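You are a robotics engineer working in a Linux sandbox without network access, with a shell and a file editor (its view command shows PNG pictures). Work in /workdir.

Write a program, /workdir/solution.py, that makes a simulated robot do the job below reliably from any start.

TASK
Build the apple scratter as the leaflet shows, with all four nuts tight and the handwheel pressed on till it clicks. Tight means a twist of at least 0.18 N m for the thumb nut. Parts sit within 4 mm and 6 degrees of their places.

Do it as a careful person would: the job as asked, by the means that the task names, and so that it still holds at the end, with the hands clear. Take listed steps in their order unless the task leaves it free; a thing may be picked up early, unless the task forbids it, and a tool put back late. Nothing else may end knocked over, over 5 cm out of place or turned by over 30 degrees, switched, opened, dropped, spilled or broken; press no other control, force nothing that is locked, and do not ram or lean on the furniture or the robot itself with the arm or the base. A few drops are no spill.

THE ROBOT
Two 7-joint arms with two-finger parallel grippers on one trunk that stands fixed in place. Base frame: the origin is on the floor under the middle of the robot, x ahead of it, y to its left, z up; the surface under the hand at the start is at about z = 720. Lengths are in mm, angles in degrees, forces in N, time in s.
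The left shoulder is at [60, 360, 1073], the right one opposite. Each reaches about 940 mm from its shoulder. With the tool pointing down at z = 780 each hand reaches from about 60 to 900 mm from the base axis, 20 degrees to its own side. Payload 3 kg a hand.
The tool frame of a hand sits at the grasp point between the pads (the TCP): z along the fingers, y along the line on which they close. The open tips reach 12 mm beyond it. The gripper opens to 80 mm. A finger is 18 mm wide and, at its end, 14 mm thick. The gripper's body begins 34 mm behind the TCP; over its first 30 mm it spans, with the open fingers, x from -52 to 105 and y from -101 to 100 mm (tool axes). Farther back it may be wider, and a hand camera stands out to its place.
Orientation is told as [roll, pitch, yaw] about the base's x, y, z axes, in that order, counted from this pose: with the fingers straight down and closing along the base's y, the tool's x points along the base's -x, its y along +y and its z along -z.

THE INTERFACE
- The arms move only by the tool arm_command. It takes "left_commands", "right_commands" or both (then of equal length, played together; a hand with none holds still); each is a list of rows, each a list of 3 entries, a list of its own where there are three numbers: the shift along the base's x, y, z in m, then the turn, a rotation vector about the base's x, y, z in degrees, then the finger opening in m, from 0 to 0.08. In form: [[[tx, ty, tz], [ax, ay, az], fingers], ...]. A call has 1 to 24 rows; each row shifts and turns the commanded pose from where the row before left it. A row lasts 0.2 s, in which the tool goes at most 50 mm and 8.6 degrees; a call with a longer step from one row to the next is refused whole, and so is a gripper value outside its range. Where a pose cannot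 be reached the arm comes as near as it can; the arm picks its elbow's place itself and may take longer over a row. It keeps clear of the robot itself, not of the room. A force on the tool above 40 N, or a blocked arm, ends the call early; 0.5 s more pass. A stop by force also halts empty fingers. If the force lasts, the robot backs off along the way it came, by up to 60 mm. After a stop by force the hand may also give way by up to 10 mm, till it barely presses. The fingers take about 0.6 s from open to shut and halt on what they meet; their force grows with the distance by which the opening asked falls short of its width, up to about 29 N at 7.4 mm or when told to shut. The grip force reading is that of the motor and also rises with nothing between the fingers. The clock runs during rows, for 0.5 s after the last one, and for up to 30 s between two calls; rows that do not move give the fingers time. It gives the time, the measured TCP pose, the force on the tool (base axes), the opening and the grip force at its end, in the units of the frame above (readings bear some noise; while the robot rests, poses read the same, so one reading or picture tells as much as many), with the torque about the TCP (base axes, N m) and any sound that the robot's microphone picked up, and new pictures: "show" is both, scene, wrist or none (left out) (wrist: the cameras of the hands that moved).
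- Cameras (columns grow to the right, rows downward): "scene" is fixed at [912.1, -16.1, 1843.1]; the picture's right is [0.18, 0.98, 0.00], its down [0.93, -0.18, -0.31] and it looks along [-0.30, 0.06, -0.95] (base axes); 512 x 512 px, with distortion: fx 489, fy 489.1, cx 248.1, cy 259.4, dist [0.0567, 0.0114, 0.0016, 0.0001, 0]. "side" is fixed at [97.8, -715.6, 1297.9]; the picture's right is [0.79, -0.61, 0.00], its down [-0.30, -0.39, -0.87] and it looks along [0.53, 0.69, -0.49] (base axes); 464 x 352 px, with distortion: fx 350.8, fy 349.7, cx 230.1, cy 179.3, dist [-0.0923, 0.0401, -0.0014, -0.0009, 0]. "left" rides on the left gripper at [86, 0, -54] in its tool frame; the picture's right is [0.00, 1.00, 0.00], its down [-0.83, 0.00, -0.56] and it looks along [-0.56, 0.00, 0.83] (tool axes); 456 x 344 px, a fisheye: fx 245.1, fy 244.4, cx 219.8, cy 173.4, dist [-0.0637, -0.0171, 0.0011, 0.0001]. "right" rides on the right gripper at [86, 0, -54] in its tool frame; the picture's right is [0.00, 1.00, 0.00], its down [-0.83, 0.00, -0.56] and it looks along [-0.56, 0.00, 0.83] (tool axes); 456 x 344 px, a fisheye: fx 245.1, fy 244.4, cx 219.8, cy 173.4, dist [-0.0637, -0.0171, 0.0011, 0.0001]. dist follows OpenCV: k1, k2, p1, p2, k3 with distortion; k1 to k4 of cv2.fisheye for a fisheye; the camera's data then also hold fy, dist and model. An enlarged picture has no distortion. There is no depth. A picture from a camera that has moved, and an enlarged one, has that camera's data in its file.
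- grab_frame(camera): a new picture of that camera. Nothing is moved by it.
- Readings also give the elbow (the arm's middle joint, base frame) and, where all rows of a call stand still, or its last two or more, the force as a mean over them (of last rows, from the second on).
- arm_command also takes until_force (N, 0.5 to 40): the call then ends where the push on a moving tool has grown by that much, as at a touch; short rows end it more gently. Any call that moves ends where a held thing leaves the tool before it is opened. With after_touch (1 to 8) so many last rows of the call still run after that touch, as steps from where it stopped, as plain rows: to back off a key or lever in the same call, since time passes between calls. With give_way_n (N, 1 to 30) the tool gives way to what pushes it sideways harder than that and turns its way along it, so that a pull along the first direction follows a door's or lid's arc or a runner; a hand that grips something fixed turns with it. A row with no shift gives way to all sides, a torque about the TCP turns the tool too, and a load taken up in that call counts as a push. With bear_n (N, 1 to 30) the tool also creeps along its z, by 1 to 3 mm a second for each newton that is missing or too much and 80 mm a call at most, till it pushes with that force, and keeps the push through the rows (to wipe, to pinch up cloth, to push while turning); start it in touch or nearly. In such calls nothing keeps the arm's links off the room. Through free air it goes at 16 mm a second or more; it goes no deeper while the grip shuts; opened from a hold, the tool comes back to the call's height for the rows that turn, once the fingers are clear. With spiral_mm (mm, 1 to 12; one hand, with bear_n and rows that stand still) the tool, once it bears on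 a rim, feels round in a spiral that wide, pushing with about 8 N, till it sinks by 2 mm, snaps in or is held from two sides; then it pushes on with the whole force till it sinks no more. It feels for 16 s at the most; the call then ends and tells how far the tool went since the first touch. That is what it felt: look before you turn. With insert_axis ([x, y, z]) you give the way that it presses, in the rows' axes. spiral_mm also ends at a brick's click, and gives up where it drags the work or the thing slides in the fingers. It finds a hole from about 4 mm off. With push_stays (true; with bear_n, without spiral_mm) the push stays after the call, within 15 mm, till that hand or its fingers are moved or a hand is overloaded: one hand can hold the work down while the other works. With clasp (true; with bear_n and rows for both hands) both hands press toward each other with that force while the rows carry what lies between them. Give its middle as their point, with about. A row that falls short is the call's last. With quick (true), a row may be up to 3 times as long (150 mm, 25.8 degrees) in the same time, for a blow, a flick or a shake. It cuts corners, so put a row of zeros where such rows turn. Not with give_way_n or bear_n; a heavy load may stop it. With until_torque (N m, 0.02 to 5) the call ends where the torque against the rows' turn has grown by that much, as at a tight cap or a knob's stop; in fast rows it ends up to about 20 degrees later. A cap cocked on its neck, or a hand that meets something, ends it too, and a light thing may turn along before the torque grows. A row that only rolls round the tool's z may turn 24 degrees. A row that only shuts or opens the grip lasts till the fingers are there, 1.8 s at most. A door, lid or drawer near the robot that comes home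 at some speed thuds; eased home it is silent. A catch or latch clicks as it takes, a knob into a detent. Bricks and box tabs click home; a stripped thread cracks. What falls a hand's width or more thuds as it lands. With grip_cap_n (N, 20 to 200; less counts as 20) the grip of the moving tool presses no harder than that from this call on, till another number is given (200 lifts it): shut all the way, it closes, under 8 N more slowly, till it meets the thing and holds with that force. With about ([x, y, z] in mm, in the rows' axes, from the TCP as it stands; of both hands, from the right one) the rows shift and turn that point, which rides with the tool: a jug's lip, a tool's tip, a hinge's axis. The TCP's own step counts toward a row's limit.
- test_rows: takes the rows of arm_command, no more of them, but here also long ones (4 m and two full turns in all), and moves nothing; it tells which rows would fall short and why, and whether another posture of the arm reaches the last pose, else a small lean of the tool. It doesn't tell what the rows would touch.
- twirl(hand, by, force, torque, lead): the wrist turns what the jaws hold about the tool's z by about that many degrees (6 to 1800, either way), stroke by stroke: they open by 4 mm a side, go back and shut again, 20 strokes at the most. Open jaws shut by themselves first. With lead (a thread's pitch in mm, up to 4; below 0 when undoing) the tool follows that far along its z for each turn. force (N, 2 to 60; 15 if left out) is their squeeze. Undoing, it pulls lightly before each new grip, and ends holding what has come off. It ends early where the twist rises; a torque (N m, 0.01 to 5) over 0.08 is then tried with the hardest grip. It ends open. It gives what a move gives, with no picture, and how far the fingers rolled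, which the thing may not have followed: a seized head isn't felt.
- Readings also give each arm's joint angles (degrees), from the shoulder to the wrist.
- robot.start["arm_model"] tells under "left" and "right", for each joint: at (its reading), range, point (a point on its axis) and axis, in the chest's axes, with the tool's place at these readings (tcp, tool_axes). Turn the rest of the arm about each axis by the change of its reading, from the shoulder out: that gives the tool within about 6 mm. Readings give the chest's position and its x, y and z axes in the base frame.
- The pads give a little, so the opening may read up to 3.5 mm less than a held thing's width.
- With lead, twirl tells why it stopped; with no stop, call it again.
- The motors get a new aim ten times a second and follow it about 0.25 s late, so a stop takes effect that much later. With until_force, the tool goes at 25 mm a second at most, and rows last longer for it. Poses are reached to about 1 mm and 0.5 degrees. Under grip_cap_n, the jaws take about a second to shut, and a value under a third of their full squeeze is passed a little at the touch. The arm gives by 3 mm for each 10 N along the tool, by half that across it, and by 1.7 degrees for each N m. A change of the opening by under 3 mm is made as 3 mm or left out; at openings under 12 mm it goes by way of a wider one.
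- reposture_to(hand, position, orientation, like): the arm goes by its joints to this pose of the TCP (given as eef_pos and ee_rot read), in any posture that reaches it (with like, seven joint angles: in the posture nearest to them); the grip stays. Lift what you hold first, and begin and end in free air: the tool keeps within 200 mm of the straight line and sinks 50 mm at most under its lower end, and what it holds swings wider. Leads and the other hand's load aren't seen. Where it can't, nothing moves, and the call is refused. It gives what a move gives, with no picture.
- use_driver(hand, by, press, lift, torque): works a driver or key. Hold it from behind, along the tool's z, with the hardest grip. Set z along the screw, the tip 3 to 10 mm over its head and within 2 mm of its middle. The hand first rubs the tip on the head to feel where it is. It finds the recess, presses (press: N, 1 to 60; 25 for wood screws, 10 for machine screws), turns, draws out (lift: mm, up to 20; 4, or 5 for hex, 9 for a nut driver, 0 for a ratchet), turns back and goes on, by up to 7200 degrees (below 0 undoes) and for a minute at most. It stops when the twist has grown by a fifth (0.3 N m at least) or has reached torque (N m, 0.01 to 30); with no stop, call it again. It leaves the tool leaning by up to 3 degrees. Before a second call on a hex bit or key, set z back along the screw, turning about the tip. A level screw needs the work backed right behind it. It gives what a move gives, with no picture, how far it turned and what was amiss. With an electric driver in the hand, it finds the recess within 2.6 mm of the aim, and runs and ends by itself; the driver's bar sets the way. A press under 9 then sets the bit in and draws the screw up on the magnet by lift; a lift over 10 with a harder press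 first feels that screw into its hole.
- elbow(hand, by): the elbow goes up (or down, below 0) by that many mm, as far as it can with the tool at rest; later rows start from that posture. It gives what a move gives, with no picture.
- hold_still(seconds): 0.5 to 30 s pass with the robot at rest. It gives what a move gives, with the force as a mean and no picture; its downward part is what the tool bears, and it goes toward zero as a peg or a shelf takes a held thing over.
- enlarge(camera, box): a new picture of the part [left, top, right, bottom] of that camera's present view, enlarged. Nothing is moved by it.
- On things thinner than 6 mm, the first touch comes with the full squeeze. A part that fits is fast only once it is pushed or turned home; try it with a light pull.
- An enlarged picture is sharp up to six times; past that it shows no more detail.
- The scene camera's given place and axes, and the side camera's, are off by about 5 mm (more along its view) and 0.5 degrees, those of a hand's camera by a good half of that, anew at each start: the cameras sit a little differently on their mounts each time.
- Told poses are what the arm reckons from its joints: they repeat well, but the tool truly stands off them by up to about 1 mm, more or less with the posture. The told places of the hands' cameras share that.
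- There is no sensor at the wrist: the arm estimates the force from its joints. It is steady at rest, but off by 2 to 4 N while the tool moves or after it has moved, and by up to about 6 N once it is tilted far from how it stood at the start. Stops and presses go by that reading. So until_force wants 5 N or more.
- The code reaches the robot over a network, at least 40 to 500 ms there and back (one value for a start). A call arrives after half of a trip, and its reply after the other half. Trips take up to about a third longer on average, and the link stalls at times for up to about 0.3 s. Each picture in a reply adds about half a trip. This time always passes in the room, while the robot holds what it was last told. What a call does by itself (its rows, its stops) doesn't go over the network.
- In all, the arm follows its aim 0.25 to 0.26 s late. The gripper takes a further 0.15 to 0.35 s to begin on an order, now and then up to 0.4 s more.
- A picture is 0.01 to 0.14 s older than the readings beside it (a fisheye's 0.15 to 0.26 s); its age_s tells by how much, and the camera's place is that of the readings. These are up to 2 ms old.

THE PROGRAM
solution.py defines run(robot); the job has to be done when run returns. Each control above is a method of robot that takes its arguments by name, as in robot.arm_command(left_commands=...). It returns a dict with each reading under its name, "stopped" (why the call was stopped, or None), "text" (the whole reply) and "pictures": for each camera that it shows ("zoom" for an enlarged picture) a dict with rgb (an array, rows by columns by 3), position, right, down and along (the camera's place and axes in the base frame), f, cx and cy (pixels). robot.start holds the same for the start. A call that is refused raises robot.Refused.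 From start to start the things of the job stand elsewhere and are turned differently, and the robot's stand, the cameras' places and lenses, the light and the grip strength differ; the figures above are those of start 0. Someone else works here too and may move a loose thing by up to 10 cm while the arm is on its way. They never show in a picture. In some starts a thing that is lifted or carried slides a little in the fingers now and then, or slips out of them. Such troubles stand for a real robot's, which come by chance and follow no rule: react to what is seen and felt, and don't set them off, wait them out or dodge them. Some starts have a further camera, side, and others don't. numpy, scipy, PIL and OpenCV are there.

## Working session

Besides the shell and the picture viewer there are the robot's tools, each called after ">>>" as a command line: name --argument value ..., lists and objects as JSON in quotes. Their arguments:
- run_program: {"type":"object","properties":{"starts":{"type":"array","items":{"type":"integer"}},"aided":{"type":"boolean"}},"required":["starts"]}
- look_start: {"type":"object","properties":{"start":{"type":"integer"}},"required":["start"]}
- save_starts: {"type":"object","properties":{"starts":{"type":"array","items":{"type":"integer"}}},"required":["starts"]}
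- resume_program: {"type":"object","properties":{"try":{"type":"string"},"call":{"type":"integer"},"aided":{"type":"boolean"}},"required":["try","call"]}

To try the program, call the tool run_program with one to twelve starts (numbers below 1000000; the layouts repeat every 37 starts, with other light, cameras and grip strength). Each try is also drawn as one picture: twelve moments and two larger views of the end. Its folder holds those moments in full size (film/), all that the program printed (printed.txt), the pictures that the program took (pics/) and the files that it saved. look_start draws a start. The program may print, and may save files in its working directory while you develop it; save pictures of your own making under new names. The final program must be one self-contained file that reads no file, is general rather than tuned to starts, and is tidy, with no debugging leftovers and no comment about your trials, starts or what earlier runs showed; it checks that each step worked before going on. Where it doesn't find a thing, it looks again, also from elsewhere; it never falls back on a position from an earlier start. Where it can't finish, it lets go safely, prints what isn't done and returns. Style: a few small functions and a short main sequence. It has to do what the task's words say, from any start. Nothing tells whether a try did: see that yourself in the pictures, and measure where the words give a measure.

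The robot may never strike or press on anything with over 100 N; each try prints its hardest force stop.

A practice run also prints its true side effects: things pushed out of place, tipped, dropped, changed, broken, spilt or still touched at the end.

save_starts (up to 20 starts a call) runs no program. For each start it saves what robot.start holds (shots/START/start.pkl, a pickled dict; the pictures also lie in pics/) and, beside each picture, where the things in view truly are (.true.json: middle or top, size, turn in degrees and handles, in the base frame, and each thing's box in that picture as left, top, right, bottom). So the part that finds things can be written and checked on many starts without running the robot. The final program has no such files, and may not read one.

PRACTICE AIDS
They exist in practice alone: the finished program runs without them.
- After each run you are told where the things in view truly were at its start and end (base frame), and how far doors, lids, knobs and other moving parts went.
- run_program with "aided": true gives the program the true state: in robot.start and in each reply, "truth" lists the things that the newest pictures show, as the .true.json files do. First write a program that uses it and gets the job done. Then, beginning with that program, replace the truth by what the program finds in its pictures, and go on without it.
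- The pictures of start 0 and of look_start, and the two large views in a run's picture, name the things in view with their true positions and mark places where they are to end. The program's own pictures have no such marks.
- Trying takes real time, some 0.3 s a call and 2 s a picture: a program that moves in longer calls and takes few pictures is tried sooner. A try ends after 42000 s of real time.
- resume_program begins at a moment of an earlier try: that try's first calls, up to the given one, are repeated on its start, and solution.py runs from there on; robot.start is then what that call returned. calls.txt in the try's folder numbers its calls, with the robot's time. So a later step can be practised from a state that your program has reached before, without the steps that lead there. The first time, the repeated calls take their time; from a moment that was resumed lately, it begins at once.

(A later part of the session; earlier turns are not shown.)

```bash
cd /workdir; cat dev/g_plan.py
```

```text
# ---------------------------------------------------------------- planning

# The leaflet's steps, and the parts' places on the base, whose name plate is at -y.
STEPS = ('dish', 'cheek', 'cheek', 'bush', 'bush', 'board', 'board', 'drum', 'rail', 'rail', 'hopper',
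         'nut', 'nut', 'nut', 'nut', 'wheel')
SEATS = dict(dish=[pose(z=15)], cheek=[pose(60, 0, 20), pose(-60, 0, 20, yaw=180)],
             bush=[pose(x, 0, 94) for x in (60, -60)], board=[pose(0, y, 60) for y in (38, -38)], drum=[pose(z=113)],
             rail=[pose(x, 0, 120) for x in (60, -60)], hopper=[pose(z=142)],
             nut=[pose(x, y, 150, yaw=-90 * np.sign(y)) for x, y in RODS], wheel=[pose(89.5, 0, 113, pitch=90)])
SYMMETRIES = dict(dish=HALF_TURNS, cheek=[pose()], bush=HALF_TURNS, board=HALF_TURNS, rail=HALF_TURNS, nut=ALL_ROUND,
                  drum=[pose(roll=roll) for roll in (0, 10, -10, 20, -20)], hopper=HALF_TURNS, wheel=[pose()])
SEAT_TURNS = {**SYMMETRIES, 'nut': [pose(yaw=yaw) for yaw in range(-30, 31, 15)], 'wheel': ALL_ROUND}

Move = collections.namedtuple('Move', 'score arm part hold tool goal seat', defaults=[None] * 4)


class Hold(collections.namedtuple('Hold', 'place yaw narrow width lean aside cant extra creep rest turn worth',
                                  defaults=(0, 0, 0, 0, 0, np.eye(4), 0, 1))):
    """A way to hold a part that lies in the pose rest.

    A lean turns the tool about the fingers' line; above zero it raises the camera. The hand may be aside and canted
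    when it shuts, since the fingers then draw the part to their middle. It creeps along its x before it shuts, and
    turns the part about the fingers' line before it lays it down. Extra and worth make a hold a later choice.
    """

    def pose(self):
        lean, (x, y, z) = np.radians(self.lean), self.place
        if self.cant:
            z = max(z, 13.5 + (self.opening / 2 + 14) * np.radians(abs(self.cant)))
        over = pose(x, y, z + 12 * np.cos(lean) + 9 * abs(np.sin(lean)) - 12, yaw=self.yaw)
        return inv(self.rest) @ over @ pose(np.clip(0.3 * self.lean, -6, 6), pitch=self.lean) @ DOWN

    def grasp(self):
        return self.pose @ pose(y=self.aside, roll=self.cant)

    @property
    def opening(self):
        return min(80, self.narrow + 2 * abs(self.aside))

    @property
    def cost(self):
        return self.extra + abs(self.lean) / 40 + abs(self.aside) / 48 + abs(self.cant) / 16

    def varied(self, yaw, lean, aside, cant):
        most = 4.5 if self.aside else 9
        return self._replace(yaw=self.yaw + yaw, lean=np.clip(self.lean + lean, -28, 48),
                             aside=np.clip(self.aside + aside, -24, 24) * bool(self.aside),
                             cant=np.clip(self.cant + cant, -most, most))


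def holds(places, yaws, opening, width, leans=(0,), slacks=((0, 0),), **more):
    return [Hold(place, yaw, opening, width, lean, *slack, **more)
            for place, yaw, lean, slack in itertools.product(places, yaws, leans, slacks)]


def righting(kind, angles, place, width, length):
    """Holds that tip a small lying part most of the way over, and holds that only move it to where that can be done."""
    rest, leans = lying(kind, *angles), (0, 20, -20, 35)
    turn, ends = min(75, tilt(rest) - 15), [(0, y, place[2]) for y in (0, 6, -6)]
    return ([Hold(place, yaw, width + 12, width, lean, extra=-3, rest=rest, turn=turn)
             for yaw, lean in ((0, -27), (180, 48))]
            + holds([place], [0, 180], width + 12, width, leans, CANTS, worth=1 / 5, rest=rest)
            + holds(ends, [90, -90], length + 12, length, leans, worth=1 / 6, rest=rest))


def upending(kind, angles, place, opening, width, leans=(0,), creep=0):
    """Holds that stand a long lying part on either of its ends; the place is told in the part's own axes."""
    rests = [pose(yaw=yaw) @ lying(kind, *angles) for yaw in (0, 180)]
    return [Hold((-place[0], carry(rest, (0, 0, place[1]))[1], place[2]), 0, opening, width, lean,
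                 creep=creep, rest=rest, turn=90) for rest in rests for lean in leans]


def on_end(kind, angles, height, yaw, width):
    """Holds from above on a long part that stands on either of its ends."""
    return [hold for sign in (1, -1) for hold in holds([(0, 0, height)], [yaw, yaw + 180], width + 14, width,
                                                       rest=lying(kind, *np.multiply(sign, angles)))]


# Holds by which a part can go into the scratter, and further ones by which it can be moved on the table.
FITTING = dict(dish=holds([(-41.2, -22, 25)], [90], 24, 3) + holds([(-41.2, 22, 25)], [-90], 24, 3)
               + holds([(0, -61.2, 25)], [0, 180], 24, 3, extra=0.5),
               cheek=holds([(0, -23, 88)], [90], 30, 20) + holds([(0, 23, 88)], [-90], 30, 20),
               bush=holds([(0, 0, 23)], [90], 38, 26),
               board=holds([(0, 0, 70)], [0], 22, 8) + holds([(25, 0, 70)], [180], 22, 8, extra=5)
               + holds([(0, 0, 75)], [0], 13, 8, extra=5),
               drum=holds([(103, 0, 0)], [0], 30, 9.8, creep=5.3),
               rail=holds([(0, -56, 15)], [90], 32, 20) + holds([(0, -56, 15)], [-90], 32, 20, extra=1),
               hopper=holds([(0, 0, 50)], [0], 80, 77.5), nut=holds([(0, 0, 22)], [0], 38, 26.4),
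               wheel=holds([(0, 0, 25)], [0, 20, -20, 40, -40], 40, 26))
LEANS = (0, 10, -10, 20, -20, 30, 40)
CANTS, ASIDES = [(0, 0), (0, 8), (0, -8)], list(itertools.product((24, -24), (0, 4, -4)))
ON_CRANK = lying('wheel', 180, -21.5, 180)
FETCHING = dict(dish=holds([(-41.2, y, 25) for y in (-22, 0, 22)], [90, -90], 24, 3, LEANS[:5])
                + holds([(0, -61.2, 25)], [0, 180], 24, 3, LEANS[:5]),
                cheek=holds([(0, -23, 88), (0, 23, 88)], [90, -90], 30, 20, LEANS[:5])
                + holds([(0, -60, 88), (0, 60, 88)], [90, -90], 30, 20, LEANS[:5], worth=1 / 3)
                + on_end('cheek', (90, 0), 178, 90, 20)
                + upending('cheek', (-90, -90), (0, 39.25, 19), 80, 78.5)
                + upending('cheek', (-90, 90), (0, 39.25, 19), 80, 78.5),
                bush=holds([(0, 0, 23)], [90], 38, 26, LEANS, CANTS)
                + holds([(0, 0, 19)], [90], 38, 26, LEANS, ASIDES, extra=1)
                + holds([(0, 0, 23)], [0], 44, 32, LEANS, CANTS, extra=1)
                + righting('bush', (0, -90), (-1, 0, 19), 32, 26) + righting('bush', (90, 0, -90), (-1, 0, 22), 26, 26)
                + righting('bush', (180, 0, -90), (0, 0, 17), 26, 32),
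                board=upending('board', (90, 0), (60.5, 29.5, 14), 72, 59, creep=-4)
                + holds([(x, 0, 77) for x in (0, 35, -35)], [0], 26, 8, LEANS, CANTS + [(0, 16), (0, -16)], worth=1 / 3)
                + on_end('board', (0, 90), 95, 0, 8),
                drum=holds([(x, 0, 5) for x in (0, 25, -25)], [0, 180], 72, 56, LEANS, extra=2),
                rail=[hold for y, extra in ((0, 0), (-45, 0.5), (-64, 1.5))
                      for hold in holds([(0, y, 15)], [90, -90], 32, 20, LEANS, CANTS + ASIDES, extra=extra)]
                + [hold for y in (50, 30, 72) for hold in upending('rail', (-90, -90), (y, 11, 15), 34, 22, (0, -20))]
                + on_end('rail', (90, 0), 178, 90, 20),
                hopper=FITTING['hopper'] + holds([(0, -35, 50)], [0, 180], 24, 5.2, LEANS[:5], extra=2),
                nut=holds([(0, 0, 21)], [0], 38, 26.4, LEANS, CANTS)
                + holds([(0, 0, 25)], [0], 38, 26.4, LEANS, CANTS, extra=1)
                + holds([(0, 0, 18)], [0], 38, 26.4, LEANS, ASIDES, extra=1)
                + righting('nut', (0, -90), (-4, 0, 15.5), 26.4, 22)
                + righting('nut', (0, -67), (-4, 0, 16.5), 26.4, 24)
                + righting('nut', (0, 180), (0, 0, 15.5), 26.4, 26.4),
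                wheel=holds([(0, 0, 25)], range(0, 360, 20), 40, 26, LEANS)
                + holds([carry(ON_CRANK, (26, 0, 2))], [0, 180], 16, 7.4, rest=ON_CRANK))
ENOUGH, AMPLE = 2.0, 12.0
SPOTS = np.array(list(itertools.product(range(340, 740, 20), range(-520, 521, 20))), float)


def from_line(points, a, b):
    share = np.clip((points - a) @ (b - a) / ((b - a) @ (b - a) + 1e-9), 0, 1)
    return np.linalg.norm(points - a - share[:, None] * (b - a), axis=1)


def approach(tool):
    """The direction from which the hand comes to a part: from above, but a level hand from behind."""
    return EZ if tool[2, 2] < -0.5 else unit(-tool[:3, 2] * [1, 1, 0])


def freedom(arm, tool, posture=None):
    """How far the arm is from the ends of its reach and its joints, the other arm and the walls, as a clearance."""
    wrist, _, _, (*_, swivel, bend, twist) = posture or arm.posture(tool)
    way = approach(tool)
    behind, level = wrist + 75 * way, 1 - way[2]
    spans = [np.linalg.norm(point - arm.shoulder) for point in (wrist, behind)]
    apart = np.linalg.norm(behind[:2] - arm.shoulder[:2] * (1, -1))
    return min((719 - max(spans)) / (2 + 4 * level), (min(spans) - 222) / (3 + 4 * level), (135 - abs(swivel)) / 3,
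               (2 * abs(bend) + 45 - abs(swivel)) / 3, 3.5 + abs(bend) / 8, (119 - twist) / 2, (twist + 209) / 2,
               (arm.side * tool[1, 3] + 260) / 6, (apart - 290) / 3, (SIDEWAYS + 60 - abs(behind[1])) / 3, AMPLE)


def limbs(tool, posture):
    """The ends and the radius of the flange, the wrist and the forearm."""
    knuckle = posture.wrist + 80 * posture.inward
    return (*carry(tool, [(0, 0, -150), (0, 0, -245)]), 48), (posture.wrist, knuckle, 60), (knuckle, posture.elbow, 50)


def room(arm, tool, opening, points, wanted=-np.inf):
    """The least clearance of hand and wrist from the points and the table, at the tool's pose and on the way there."""
    posture, way = arm.posture(tool), approach(tool)
    *tips, body = (carry(tool @ at, shape.corners)[:, 2].min() - TABLE for shape, at in gripper(opening))
    least = min(freedom(arm, tool, posture), body - 4, AMPLE * min(tips))
    if least < max(wanted, 0):
        return least if least >= 0 else least - AMPLE
    for (a, b, radius), back in itertools.product(limbs(tool, posture), (0,) if way[2] else (0, 75)):
        low = min(a[2], b[2])
        gaps = from_line(points[points[:, 2] > low - radius - AMPLE] - back * way, a, b)
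        least = min(least, gaps.min(initial=low - TABLE) - radius)
    points = points[np.abs(points - tool[:3, 3]).max(1) < 240]
    for back in (0, 20, 45, 80) if least >= wanted else ():
        local = carry(inv(tool), points - back * way)
        local = local[((local > [-70, -115, -150]) & (local < [125, 115, 25])).all(1)]
        for shape, at in gripper(opening) if len(local) else ():
            clearance = shape.distance(carry(inv(at), local)).min()
            least = min(least, clearance if clearance > 0 else clearance - AMPLE / 2)
    return least


def roomiest(arm, grasp, opening, where, turns, points, wanted=-np.inf):
    """The score and the pose of the turn that leaves most room; of equals, the one with the easiest posture."""
    best = -np.inf, where
    for turn in turns:
        tool = where @ turn @ grasp
        near = np.linalg.norm(tool[:3, 3] - 207 * tool[:3, 2] - arm.shoulder) < 812 and tool[2, 2] < 0.3
        if near or best[0] == wanted == -np.inf:
            way = approach(tool)
            strain = abs(arm.posture(tool).joints[6] + 20) / 600 + tilt(turn) / 10 + (1 - way[2]) * (1 - tool[2, 0]) * 3
            strain += 4 * sum(np.abs(as_step(inv(tool) @ failed)).max() < 8 for failed in arm.failed)
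            score = room(arm, tool, opening, points, max(wanted, best[0]) + strain) - strain
            best = max(best, (score, where @ turn), key=lambda option: option[0])
    return best


class Bench:
    """What stands where: the base, the (kind, pose on the base) built onto it, the loose parts and the fixtures."""

    def __init__(self, base, built=(), loose=(), fixed=()):
        self.base, self.built, self.loose, self.fixed = base, list(built), list(loose), list(fixed)
        self.thread = None  # how far the last nut has yet to go, till it is tight
        self.mishap, self.in_vain = base[:2, 3], []

    def doubt(self, place):
        """A lost part is less likely far from the last mishap, and where it was looked for in vain."""
        misses = sum(np.linalg.norm(place - other) < 25 for other in self.in_vain)
        return min(0.25, np.linalg.norm(place - self.mishap) / 1200) + 0.2 * misses

    def copy(self):
        return Bench(self.base, self.built, self.loose, self.fixed)

    def things(self, but=None):
        built = [Part(kind, self.base @ at) for kind, at in [('base', np.eye(4))] + self.built]
        return built + self.fixed + [part for part in self.loose if part is not but]

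    def bodies(self, but=None):
        return [part.body for part in self.things(but)]

    def around(self):
        """The bodies that may hide the scratter."""
        return [part.body for part in self.fixed + self.loose]

    def scratter(self, spread=(2, 2, 0.7, 0.05, 0.05, 1)):
        return Item([(SHAPES[kind], at) for kind, at in [('base', np.eye(4))] + self.built], self.base, spread)

    def stand(self, where):
        self.base = pose(*where[:2, 3], np.clip(where[2, 3], TABLE - 1.5, TABLE + 1.5), yaw=heading(where))

    def free_seats(self, kind):
        taken = [at[:3, 3] for other, at in self.built if other == kind]
        return [seat for seat in SEATS[kind] if not any(np.linalg.norm(seat[:3, 3] - t) < 20 for t in taken)]

    def missing(self):
        """The kinds of the parts that are still to be fitted and whose place is not known."""
        wanted = collections.Counter(STEPS[len(self.built):])
        return list((wanted - collections.Counter(part.kind for part in self.loose)).elements())

    def way(self, kind):
        """The direction from which such a part goes into its seat."""
        return self.base[:3, 0] if kind == 'wheel' else EZ


def by_score(move):
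    return move.score


def take(arm, part, hold, points, wanted=-np.inf, turns=None):
    """The best way to take the part up by this hold, as a move without a goal."""
    turns = turns or SYMMETRIES[part.kind]
    score, turned = roomiest(arm, hold.grasp, hold.opening, part.pose, turns, points, wanted + hold.cost)
    if score - hold.cost > wanted:
        own = carry(inv(hold.grasp), part.shape.skin)
        between = hold.aside and (np.abs(carry(inv(turned @ hold.grasp), points)) < (14, 40, 14)).all(1).any()
        if between or min(shape.distance(carry(inv(at), own)).min() for shape, at in gripper(hold.opening)) < -1.5:
            score = -np.inf
    score -= hold.cost
    return Move(min(score, score * hold.worth), arm, part, hold, turned @ hold.grasp)


def put(move, where, turns, points):
    """The score and the pose of the best way to leave the part of the move there."""
    return roomiest(move.arm, move.hold.pose, min(80, move.hold.width + 12), where, turns, points)


def best_fitting(arms, bench, parts):
    """The move with most room that takes one of the parts to a free seat; of equals, the shortest."""
    best, rank = None, -np.inf
    for part in parts:
        points = cloud(bench.things(but=part))
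        moves = [take(arm, part, hold, points) for arm in arms for hold in FITTING[part.kind]]
        for move, seat in itertools.product(sorted(moves, key=by_score, reverse=True), bench.free_seats(part.kind)):
            if best is None or move.score + 0.1 * (move.score + AMPLE) > rank:
                score, goal = put(move, bench.base @ seat, SEAT_TURNS[part.kind], points)
                least = min(score, move.score)
                worth = least + 0.1 * (score + move.score) - np.linalg.norm((goal - part.pose)[:2, 3]) / 200
                if best is None or worth > rank:
                    best, rank = move._replace(score=least, goal=goal, seat=inv(bench.base) @ goal), worth
    return best


def eased(move, points):
    """The move with its hold varied at random, as far as that gains room."""
    turn = inv(move.part.pose) @ move.tool @ inv(move.hold.grasp)
    sizes = np.array([10 * (move.part.kind == 'nut' and abs(move.part.pose[2, 2]) > 0.9), 6, 8, 3])
    for step in np.random.default_rng(0).normal(size=(200, 4)) * np.geomspace(sizes + 1e-6, sizes / 10 + 1e-6, 200):
        move = max(move, take(move.arm, move.part, move.hold.varied(*step), points, move.score, [turn]), key=by_score)
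    return move


def best_fetching(arms, bench, part):
    """The way with most room to take the part up by any hold."""
    points, best = cloud(bench.things(but=part)), {}
    level = max(hold.rest[2, :3] @ part.pose[2, :3] for hold in FETCHING[part.kind])
    for hold, arm in itertools.product(sorted(FETCHING[part.kind], key=lambda hold: hold.cost), arms):
        top = max([move.score for move in best.values()], default=-np.inf)
        if top < AMPLE - 2 - hold.cost and hold.rest[2, :3] @ part.pose[2, :3] > max(0.4, level - 0.05):
            family = arm, bool(hold.aside), hold.lean < 0, hold.turn
            known = best.get(family, Move(-2 * AMPLE, None, part))
            best[family] = max(known, take(arm, part, hold, points, top if top > ENOUGH else known.score), key=by_score)
    moves = sorted(best.values(), key=by_score, reverse=True) + [Move(-np.inf, None, part)]
    if moves[0].score < ENOUGH and part.kind in ('nut', 'bush', 'rail'):
        moves += [eased(move, points) for move in [move for move in moves if move.arm and not move.hold.turn][:4]]
    return max(moves, key=by_score)


def free_spots(bench, part, lay):
    """Poses on the table for the part, laid like that; those well clear of everything and near the scratter first."""
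    tree, low = cKDTree(cloud(bench.things(but=part))[:, :2]), carry(lay, part.shape.skin)[:, :2]
    footprint = low[np.unique((low / 20).round(), axis=0, return_index=True)[1]]
    yaws = np.arange(0, 360, 45)
    prints = np.array([SPOTS[:, None] + footprint @ pose(yaw=-yaw)[:2, :2] for yaw in yaws])
    gaps = tree.query(prints)[0].min(2)
    worth = np.minimum(gaps, 100) - 0.1 * np.linalg.norm(SPOTS - bench.base[:2, 3], axis=1)
    worth[(gaps < 25) | (prints[..., 0].min(2) < 315) | (np.abs(prints[..., 1]).max(2) > 560)] = -np.inf
    while worth.max() > -np.inf:
        turn, spot = np.unravel_index(worth.argmax(), worth.shape)
        yield pose(*SPOTS[spot], TABLE, yaw=yaws[turn]) @ lay
        worth[turn, np.linalg.norm(SPOTS - SPOTS[spot], axis=1) < 70] = -np.inf


def prospect(arms, bench, part):
    """How much room there is to fit the part, or else to turn it further upright."""
    score = best_fitting(arms, bench, [part]).score + 3
    if score > 0 or tilt(part.pose) < 45:
        return score
    move = best_fetching(arms, bench, part)
    return move.score - ENOUGH if move.hold and move.hold.turn else score


def laid_out(arms, bench, move, later):
    """How well the part can be laid down where it is easy to go on with, and the move with that goal."""
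    part, hold, then = move.part, move.hold, later.copy()
    then.loose.remove(part)
    points, best = cloud(bench.things(but=part)), (-np.inf, move)
    for spot in itertools.islice(free_spots(bench, part, lowered(part.shape, pose(pitch=hold.turn) @ hold.rest)), 240):
        score, goal = put(move, spot, [np.eye(4)], points)
        if score > max(best[0] + 0.3, 0):
            score = min(score, prospect(arms, then, Part(part.kind, settled(part.shape, goal))))
            best = max(best, (score, move._replace(goal=goal)), key=lambda option: option[0])
        if best[0] > AMPLE / 2:
            break
    return best


def touches(part):
    """Low places on the part's top on which the shut fingertips can press."""
    corners = carry(part.pose, part.shape.corners)
    lines = [np.arange(low, high, 3) for low, high in zip(corners.min(0), corners.max(0))]
    grid = np.stack(np.meshgrid(*lines, indexing='ij'), -1)
    inside = np.array([part.shape.distance(carry(inv(part.pose), plane.reshape(-1, 3))) < 0 for plane in grid])
    tops = np.float32((inside.reshape(grid.shape[:3]) * lines[2]).max(2)) + 1.5
    firm = (tops > TABLE) & (tops < lines[2][0] + 35) & (cv2.dilate(tops, np.ones((9, 9))) < tops + 10)
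    depth = cv2.distanceTransform(np.pad(np.uint8(firm), 1), cv2.DIST_L2, 3)[1:-1, 1:-1]
    points = np.dstack([grid[:, :, 0, :2], tops])[firm][np.argsort(-depth[firm])]
    return thinned(points, np.clip(0.35 * part.shape.size, 8, 40))


def clear_shifts(arms, bench, part):
    """Shifts that take the part clear of its neighbours and of the table's edge, and within easy reach; best first."""
    points, footprint = cloud(bench.things(but=part)), thinned(cloud([part]), 6)[:, :2]
    tree, tall = cKDTree(points[:, :2]), cKDTree(points[points[:, 2] > TABLE + 45, :2])

    def plight(shift):
        x, y = footprint.mean(0) + shift[:2]
        reach = min(np.linalg.norm((x, y) - arm.shoulder[:2]) for arm in arms)
        gap = tree.query(footprint + shift[:2])[0].min()
        crowding = 45 - gap, 20 * (gap < 4), (130 - tall.query((x, y))[0]) / 2
        return np.clip([*crowding, reach - 770, 390 - x, abs(y) - 500], 0, None).sum()

    def scraping(shift):
        return sum((8 - tree.query(footprint + share * shift[:2])[0]).clip(0).mean() for share in np.linspace(0, 1, 9))

    shifts = [length * turn[:3, 0] for length in (45, 75, 110, 155, 200, 250) for turn in ALL_ROUND]
    shifts = [shift for shift in shifts if plight(shift) < plight(0 * EZ) - 10]
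    smooth, tight = ([shift for shift in shifts if scraping(shift) <= k * scraping(0 * EZ)] for k in (0.7, 2))
    return sorted(smooth or tight, key=lambda shift: plight(shift) + 5 * scraping(shift) + np.linalg.norm(shift) / 8)


def best_drag(arms, bench, part):
    """A move without a hold: the fingertips press on the part and draw it over the table."""
    shifts = clear_shifts(arms, bench, part)[:10]
    points, own, moves = cloud(bench.things(but=part)), cloud([part]), []
    for place, lean, arm in itertools.product(touches(part) if shifts else (), (0, 15, 30, 42), arms):
        tips = pose(pitch=lean) @ DOWN @ pose(9 * bool(lean), 0, -12)
        in_way = np.vstack([points, own[own[:, 2] > place[2] + 14]])
        score, at = roomiest(arm, tips, 0, pose(*place), ALL_ROUND, in_way, 0)
        moves.append(Move(score, arm, part, None, at @ tips))
    best = Move(-np.inf, None, part)
    for rank, shift in enumerate(shifts):
        for move in sorted(moves, key=by_score, reverse=True)[:40]:
            ahead, aside = carry(pose(yaw=-angle(EX, shift, EZ)), move.tool[:3, 3] - own.mean(0))[:2]
            on_way = [room(move.arm, pose(*k * shift) @ move.tool, 0, points) for k in (0.35, 0.7, 1)]
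            score = min(move.score, 6, *on_way)
            score -= (abs(aside) + max(0, -ahead)) / 25 + rank / 4 + (1 + move.tool[2, 2]) * 4
            best = max(best, move._replace(score=score, goal=pose(*shift) @ part.pose), key=by_score)
    return best


def awkward(arms, bench):
    """The moves that will lack room in their turn or whose part lies on another, each with the bench of that time."""
    bench, first = bench.copy(), STEPS[len(bench.built)]
    for kind in STEPS[len(bench.built):]:
        move = best_fitting(arms, bench, [part for part in bench.loose if part.kind == kind])
        if move:
            if move.score < ENOUGH:
                yield move, bench.copy()
            elif kind != first and kind not in STANDS and cloud([move.part])[:, 2].min() > TABLE + 2.5:
                yield move._replace(score=0), bench.copy()
            bench.loose.remove(move.part)
            bench.built.append((kind, move.seat))


def way_out(arms, bench, kind):
    """Frees a part that no hold gets at: lays a neighbour aside, or drags the part itself; else it is sought afresh."""
    parts = [part for part in bench.loose if part.kind == kind]
    for part, other in itertools.product(parts, bench.loose):
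        apart = np.linalg.norm((other.pose - part.pose)[:2, 3]) - part.shape.size - other.shape.size
        if other is not part and apart < 120:
            cleared, move = bench.copy(), best_fetching(arms, bench, other)
            cleared.loose.remove(other)
            if move.score > 0 and any(best(arms, cleared, part).score > 0 for best in (best_fetching, best_drag)):
                barred = Bench(bench.base, bench.built, bench.loose, bench.fixed + [Part(other.kind, other.pose)])
                score, move = laid_out(arms, barred, move, bench)
                if score > 0:
                    return move
    for part in parts:
        move = best_drag(arms, bench, part)
        if move.score > -AMPLE / 2:
            return move
    for arm in arms:
        arm.failed.clear()
    bench.loose = [part for part in bench.loose if part not in parts]
    raise Trouble(f'no way to take a {kind} to its place')


def next_move(arms, bench):
    """Lays out or draws in a part that lies awkwardly, if this is a good time for it; else fits the next part."""
    fetches = [(best_fetching(arms, bench, direct.part), direct, later) for direct, later in awkward(arms, bench)]
    for move, direct, later in sorted(fetches, key=lambda entry: -entry[0].score):
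        if move.score < ENOUGH and move.score < best_fetching(arms, later, move.part).score - 0.5 > -AMPLE / 2:
            continue
        if move.score < 0.5 and move.part.shape.size > 30:
            drag = best_drag(arms, bench, move.part)
            if max(move.score, drag.score, 0) < min(ENOUGH, best_drag(arms, later, move.part).score - 0.5):
                continue
            if drag.score > max(move.score, direct.score, 0):
                return drag
        if move.score > max(direct.score, -AMPLE / 2):
            score, move = laid_out(arms, bench, move, later)
            if score > max(direct.score + 3, 0):
                return move
    kind = STEPS[len(bench.built)]
    move = best_fitting(arms, bench, [part for part in bench.loose if part.kind == kind])
    return move if move and move.score > -AMPLE / 2 else way_out(arms, bench, kind)
```

```bash
cd /workdir; cat dev/h_look.py; cat dev/c_parts.py
```

```text
# ---------------------------------------------------------------- looking round

TOPS = dict(cheek=120, rail=142, hopper=150)


def withdraw(arm, height=1010):
    """Backs the hand out the way it came, then lifts it above everything."""
    if arm.way[2] < 1:
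        arm.go(pose(*70 * arm.way) @ arm.tool, pace=15)
    arm.way = EZ
    if arm.tool[2, 3] < height:
        arm.must_go(arm.over(arm.tool, height), within=25, pace=30, rest=0)


def park(arm):
    """Takes the hand out of the way; by its joints, where the arm is too cramped to go straight."""
    if arm.off(arm.parking) > 10:
        try:
            withdraw(arm)
            arm.opening = 80
            arm.must_go(arm.parking, within=10, pace=48)
        except Trouble:
            arm.swing(arm.parking)
        arm.straighten()


def alone(arms, arm):
    """Gets the other arm out of this one's way."""
    park(arms[arms[0] is arm])
    withdraw(arm, 0)
    return arm


def views_from(arm, stations):
    withdraw(arm)
    arm.opening, views = 80, []
    for station in stations:
        arm.must_go(arm.over(station @ DOWN, 0), within=40, pace=48, rest=3)
        views.append(arm.look())
        arm.straighten()
    return views


def tour(arms, attempt):
    """Pictures of the whole bench; each attempt looks from other places."""
    yaw, ahead = ((0, 0), (-150, 20), (-70, 50), (70, 50))[attempt % 4]
    places = (360, 430), (640, 430), (640, 110), (360, 110)
    return [view for arm in arms for view in views_from(alone(arms, arm), [
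        pose(x + ahead, arm.side * y, 1080, yaw=arm.side * yaw) for x, y in places])]


def calibrate(arms, base):
    """Both cameras look down on the base from four sides, which tells how they sit on their mounts."""
    views = [view for arm in arms[::-1] for view in views_from(alone(arms, arm), [
        pose(*base[:2, 3], 1010, yaw=arm.side * yaw) for yaw in (80, 0, -80, -160)])]
    item = single('base', base, (3, 3, 0, 0, 0, 3))
    refine(views, [item], (), [arm.mount_error for arm in arms], rounds=(5, 4, 3, 2, 1.5, 1, 0.7))
    return item.where, views


def by_name_plate(arm, base):
    """The base's pose, turned so that the bright name plate lies at -y."""
    for turned in sorted((base, base @ pose(yaw=180)), key=lambda where: abs(carry(where, (0, -190, 0))[0] - 470)):
        views_from(arm, [turned @ pose(0, -190, 290, yaw=90)])
        view = arm.look(carry(turned, [(-82, -105, 0), (82, -105, 20)]))
        patches = (np.stack(np.meshgrid(x, -105, np.r_[7:16]), -1)[0] for x in (np.r_[-36:37], np.r_[-78:-52, 53:79]))
        middle, ends = (view.sample(carry(turned, patch))[..., 1].mean() for patch in patches)
        if middle + 6 > 1.3 * (ends + 6):
            return turned
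        if middle + 6 < 1.15 * (ends + 6):
            return turned @ pose(yaw=180)
    raise Trouble('the name plate was not made out')


def add_loose(bench, part):
    """Notes a part, and the stand that it is in."""
    bench.loose.append(part)
    stand, height = STANDS.get(part.kind), part.pose[2, 3] - TABLE - LOOKS[part.kind].rest[2, 3]
    known = any(other.kind == stand and np.linalg.norm((other.pose - part.pose)[:3, 3]) < 15 for other in bench.fixed)
    if stand and abs(height) < 3 and tilt(part.pose) < 3 and not known:
        bench.fixed.append(Part(stand, part.pose))


def first_survey(arms):
    for attempt in range(4):
        views = tour(arms, attempt)
        for base in find('base', 1, views, []):
            where, close = calibrate(arms, base.pose)
            bench = Bench(by_name_plate(arms[0], where))
            bench.fixed = find('leaflet', 1, views + close, bench.things())
            for kind in LOOKS:
                for part in find(kind, STEPS.count(kind), views + close, bench.things()) if kind in STEPS else ():
                    add_loose(bench, part)
            if bench.missing():
                survey(arms, bench, attempt + 1)
            return bench
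    raise Trouble('the base was not found')


def guesses(bench, kind, views):
    """Where such a part may be: in its seat, or where the colours suggest it in any rest; best first."""
    over = (np.abs(carry(inv(bench.base), on_bench(BENCH, 0))[..., :2]) < (85, 108)).all(-1)
    supports = {0: table_top(views)}
    for top, kinds in ((7, ('hopper', 'dish', 'wheel')), (20, ('base', *STANDS.values()))):
        for part in [part for part in bench.things() if part.kind in kinds and part.pose[2, 3] < TABLE + 45]:
            supports[top] = supports.get(top, False) | (relief(cloud([part]), 24, 0) > 0)
    supports.update({TOPS[other]: over for other, _ in bench.built if other in TOPS})
    upright = LOOKS[kind]
    found = [Guess(0.4, bench.base @ seat @ inv(upright.rest), upright._replace(turns=[0]))
             for seat in bench.free_seats(kind) if kind == STEPS[len(bench.built)] != 'wheel']
    for look, (top, region) in itertools.product(all_looks(kind), supports.items()):
        found += itertools.islice(candidates(kind, look, views, bench.things(), top, region), 1 if top else 6)
    return sorted(found, key=lambda guess: bench.doubt(guess.place[:2, 3]) - guess.score)


def close_views(arms, kind, place):
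    """Enlarged pictures of the place from three sides."""
    arm, size = alone(arms, arms[int(place[1] < 0)]), SHAPES[kind].size + 15
    box, views = place + list(itertools.product((-size, size), (-size, size), (0, size))), []
    for yaw in (70, -40, -150):
        station = pose(*place[:2], 1010, yaw=arm.side * yaw) @ pose(x=-80)
        station[1, 3] = np.clip(station[1, 3], 120 - SIDEWAYS, SIDEWAYS - 120)
        wide, = views_from(arm, [station])
        views.append(arm.look(box))
        views[-1].shares = colour_shares(views[-1], wide)
    return views


def judged(views, kind, item, others):
    """The fit with its match taken in each view apart, as they disagree a little, and cut where the colour is wrong."""
    apart, shares = [single(kind, item.where, (2, 2, 0.3, 0, 0, 0)) for _ in views], [[0]]
    for view, copy in zip(views, apart):
        search([view], copy, others, np.array([3, 3, 0, 0, 0, 0]))
        refine([view], [copy], others)
        skin = carry(copy.where, SHAPES[kind].skin)
        seen = view.clear(skin + unit(view.pose[:3, 3] - skin), others + copy.bodies)
        shares.append(view.sample(skin[None], view.shares[LOOKS[kind].colour])[0][seen])
    item.match = sum(copy.match * copy.seen for copy in apart) / max(0.6, sum(copy.seen for copy in apart))
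    item.match *= min(1, np.concatenate(shares).mean() / 0.4)
    return item


def best_fit(bench, kind, guesses, views):
    """The fit that lies best on the edges: in one of the part's rests, unless another pose is clearly better."""
    others, middle = bench.bodies(), carry(guesses[0].place @ guesses[0].look.rest, SHAPES[kind].centre)
    items = [judged(views, kind, fit_turned(views, kind, guess, others, 8 * (guess.place[2, 3] > TABLE)), others)
             for guess in guesses]
    best = max(items, key=lambda item: item.match)
    for item in fit_tumbled(views, kind, middle, others, best.where) if best.match < 0.72 else ():
        if judged(views, kind, item, others).match > max(best.match, SURE) + 0.07:
            items.append(item)
    return max(items, key=lambda item: item.match)


def note(bench, part):
    """Takes a part that was found for built if it sits in its seat, else for loose."""
    for seat, turn in itertools.product(bench.free_seats(part.kind), SYMMETRIES[part.kind]):
        step = as_step(inv(bench.base @ seat) @ part.pose @ turn)
        nut = part.kind == 'nut'
        limits = (3, 3, 8.5, 4, 4, 8) if nut else (3, 3, 3, 4, 4, 4)
        if part.kind == STEPS[len(bench.built)] and (np.abs(step) < limits).all():
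            bench.built.append((part.kind, seat))
            bench.thread = max(0, step[2] - 1) if nut else None
            return
    add_loose(bench, part)


def recover(arms, bench, kind, views):
    """Looks closely at the likeliest places of a missing part, till it is made out."""
    left = guesses(bench, kind, views)
    for _ in range(3 if left else 0):
        place = left[0].place[:3, 3]
        near = [np.linalg.norm(guess.place[:2, 3] - place[:2]) < 15 + 0.6 * SHAPES[kind].size for guess in left]
        close = close_views(arms, kind, place)
        item = best_fit(bench, kind, list(itertools.compress(left, near)), close)
        left = [guess for guess, used in zip(left, near) if not used]
        where = faced(close, item.where, bench.bodies()) if kind == 'cheek' else nearest_rest(kind, item.where)
        part = Part(kind, where)
        ousted = [other for other in bench.things() if overlap(part, other)]
        if item.match > SURE + 0.2 * bool(ousted) and all(
                other in bench.loose and LOOKS[other.kind].colour != LOOKS[kind].colour for other in ousted):
            bench.loose, bench.in_vain = [other for other in bench.loose if other not in ousted], []
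            return note(bench, part)
        bench.in_vain.append(place[:2])
        if not left:
            return


def survey(arms, bench, attempt):
    """Looks the bench over anew, and from elsewhere too while something is missing."""
    views = []
    for more in range(2):
        views += tour(arms, attempt + more)
        scratter = bench.scratter(FLAT)
        search(views, scratter, [], np.array([12, 12, 0, 0, 0, 4]), 1.5)
        refine(views, [scratter], rounds=(2, 1))
        bench.stand(scratter.pose)
        for kind in bench.missing():
            recover(arms, bench, kind, views)
        if not bench.missing():
            return


# ---------------------------------------------------------------- the parts (origin: middle of the underside)

RODS = [(x, y) for x in (60, -60) for y in (80, -80)]
ROD_TOP = 161.0


def base_shape():
    s = Shape(0.8, 4).box((-82, 82), (-105, 105), (2, 15))
    s.box((44, 82), (-105, 105), (15, 20), 'x').box((-44, 44), (64, 105), (15, 20), 'y')
    s.bevel, s.spacing = 1.0, 2.5
    for x, y in RODS:
        s.rod((x, y, 20), (x, y, ROD_TOP), 3.95)
    return s.done()


def dish_shape():
    s = Shape(1.0).box((-41, 41), (-61, 61), (0, 3), edges=False)
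    s.box((40, 42.5), (-56, 56), (3, 30), 'x', edges=False).box((-36, 36), (60, 62.5), (3, 30), 'y', edges=False)
    for sign, (out, along, half, length) in itertools.product((1, -1), ((EX, EY, 42.5, 54), (EY, EX, 62.5, 34))):
        for inset, z, side, up in ((0, 30, 1, 1), (2.8, 30, -1, 1), (1.2, 0, 1, -1)):
            middle = sign * (half - inset) * out + z * EZ
            line = s.along(middle - length * along, middle + length * along)
            s.marks.append(s.edge(line, along, up * EZ, side * sign * out, 1.0))
    return s.done()


def cheek_shape():
    s = Shape().box((-10, 10), (-95, 95), (0, 41.5)).box((-10, 10), (-33.5, 33.5), (41.5, 78.5))
    s.box((-10, 10), (13, 33.5), (78.5, 100), 'y').box((-5.5, 10), (33.5, 42.5), (41.5, 100), 'y')
    return s.box((-10, 10), (42.5, 95), (41.5, 100), 'y').holes([(0, 80), (0, -80)], 100, 4.5).done()


def bush_shape():
    s = Shape(0.8, 1.2).box((-10.5, 10.5), (-12.2, 12.2), (4.5, 14)).box((-10.5, 10.5), (5.5, 12.2), (14, 26), 'y')
    return s.box((10.5, 13), (-16, 16), (0, 14), 'x').box((10.5, 13), (5.5, 16), (14, 26), 'xy').done()


def board_shape():
    return Shape(0.6, 2.5).box((-53.5, 53.5), (-4, 4), (0, 59)).box((-48.5, 48.5), (-4, 4), (59, 80)).done()


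def drum_shape():
    """The origin lies on the axle, in the middle of the barrel."""
    s = Shape(0.6, 2.5)
    for a, b, radius in ((-78, -46, 4.9), (-46, 46, 27), (46, 80.5, 4.9), (80.5, 89.5, 9), (89.5, 110, 4.9)):
        s.rod((a, 0, 0), (b, 0, 0), radius)
    return s.done()


def rail_shape():
    return Shape(0.7).box((-10, 10), (-95, 95), (0, 22)).holes([(0, 80), (0, -80)], 22, 4.5).done()


def hopper_shape():
    s = Shape(0.6, 4).box((-71, 71), (-95, 95), (0, 8)).holes(RODS, 8, 4.7)
    levels = ((45, 36.5, 8), (63.5, 38.2, 62))
    for side in (1, -1):
        s.solid([(end * x, side * (y - wall), z) for end in (1, -1) for wall in (0, 5.2) for x, y, z in levels])
        s.solid([(side * (x - wall), end * (y - 5.2), z) for end in (1, -1) for wall in (0, 5.2) for x, y, z in levels])
    return s.done()


def nut_shape():
    s = Shape(0.3, 1.5).rod((0, 0, 0), (0, 0, 9), 9.4).rod((0, 0, 9), (0, 0, 22), 13.2)
    return s.holes([(0, 0)], 22, 4.2).done()


def wheel_shape():
    s = Shape(1.5, 2).rod((0, 0, 0), (0, 0, 26.8), 13).rod((49.5, 0, 30), (49.5, 0, 51), 8)
    s.rows.clear()
    s.turned([(13, 0), (13, 26.8), (11.8, 28), (5.4, 28), (5.4, 0)])
    s.turned([(55, 0), (58, 3), (58, 9), (55, 12), (48, 12), (48, 0), (55, 0)])
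    for a in range(0, 360, 72):
        s.solid(carry(pose(yaw=a), list(itertools.product((13, 47.5), (-3.7, 3.7), (2, 10)))))
    for a in range(0, 360, 24):
        s.solid([carry(pose(yaw=a + k), (r, 0, z)) for k in (0, 24) for r in (49.3, 55) for z in (0, 12)], edges=False)
    return s.done()


def leaflet_shape():
    """The leaning sheet and the room under it; the origin lies in the middle of its foot."""
    s = Shape(0.5, 8).box((0, 16), (-211, 211), (0, 4), edges=False)
    s.solid([(x, y, z) for y in (-211, 211) for x, z in ((0, 4), (160, 4), (160, 243))], edges=False)
    slope = unit(np.array([160.0, 0, 240]))
    face, (a, b) = np.cross(slope, EY), np.array([(0, -211, 4.5), (0, 211, 4.5)])
    s.marks.append(s.edge(s.along(a, b), EY, face, -slope, 0.5))
    s.marks += [s.edge(s.along(foot, foot + 270 * slope), slope, face, out, 0.5) for foot, out in ((a, -EY), (b, EY))]
    return s.done()


SHAPES = dict(base=base_shape(), dish=dish_shape(), cheek=cheek_shape(), bush=bush_shape(), board=board_shape(),
              drum=drum_shape(), rail=rail_shape(), hopper=hopper_shape(), nut=nut_shape(), wheel=wheel_shape(),
              leaflet=leaflet_shape(),
              rack=Shape().box((-70, 70), (-15, 15), (-8, 14)).done(),
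              cradle=Shape().box((-75, 75), (-31, 31), (-38, -28)).box((49, 69), (-22, 22), (-28, 7), 'x').done())


def lowered(shape, where):
    """The pose shifted so that the shape rests on the level zero, with its middle over the origin."""
    return pose(*-carry(where, shape.centre)[:2], -carry(where, shape.corners)[:, 2].min()) @ where


def lying(kind, *angles):
    return lowered(SHAPES[kind], pose(0, 0, 0, *angles))


def settled(shape, where):
    """The pose in which the shape comes to rest when it is let go tilted."""
    up = where[:3, np.argmax(np.abs(where[2, :3]) / np.ptp(shape.corners, axis=0))]
    up = up * np.sign(up[2])
    level = nudge(np.r_[0, 0, 0, unit(cross(up, EZ)) * np.degrees(np.arccos(min(1, up[2])))]) @ where
    return pose(*carry(where, shape.centre)[:2], carry(where, shape.corners)[:, 2].min()) @ lowered(shape, level)


def hand_shapes(grow):
    """A finger, from its pad outward, and the gripper's body with the camera; grown by so much all round."""
    finger = Shape().box((-9 - grow, 9 + grow), (-grow, 13.5 + grow), (-10, 12 + grow / 3), edges=False)
    finger.solid([(x, y, z) for x in (-11 - grow, 11 + grow)
                  for z, inner, outer in ((-10, 8, 14), (-26, 9, 25), (-36, 9, 25))
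                  for y in (inner - grow, outer + grow)], edges=False)
    body = Shape().solid([(side * (x + grow), y, z) for side in (1, -1) for y in (-101, 101)
                          for x, z in ((18, -34.5 + grow), (24, -60), (31, -135))], edges=False)
    if not grow:
        body.box((-55, 0), (-16, 16), (-135, -48), edges=False).box((0, 80), (-7, 7), (-135, -75), edges=False)
        body.box((73, 110), (-13, 13), (-135, -50), edges=False)
    return finger.done(), body.done()


HAND, HAND_OUTLINE = hand_shapes(0), hand_shapes(3)


@functools.lru_cache(64)
def gripper(gap, shapes=HAND):
    finger, body = shapes
    return [(finger, pose(y=gap / 2)), (finger, pose(y=-gap / 2, yaw=180)), (body, np.eye(4))]
```

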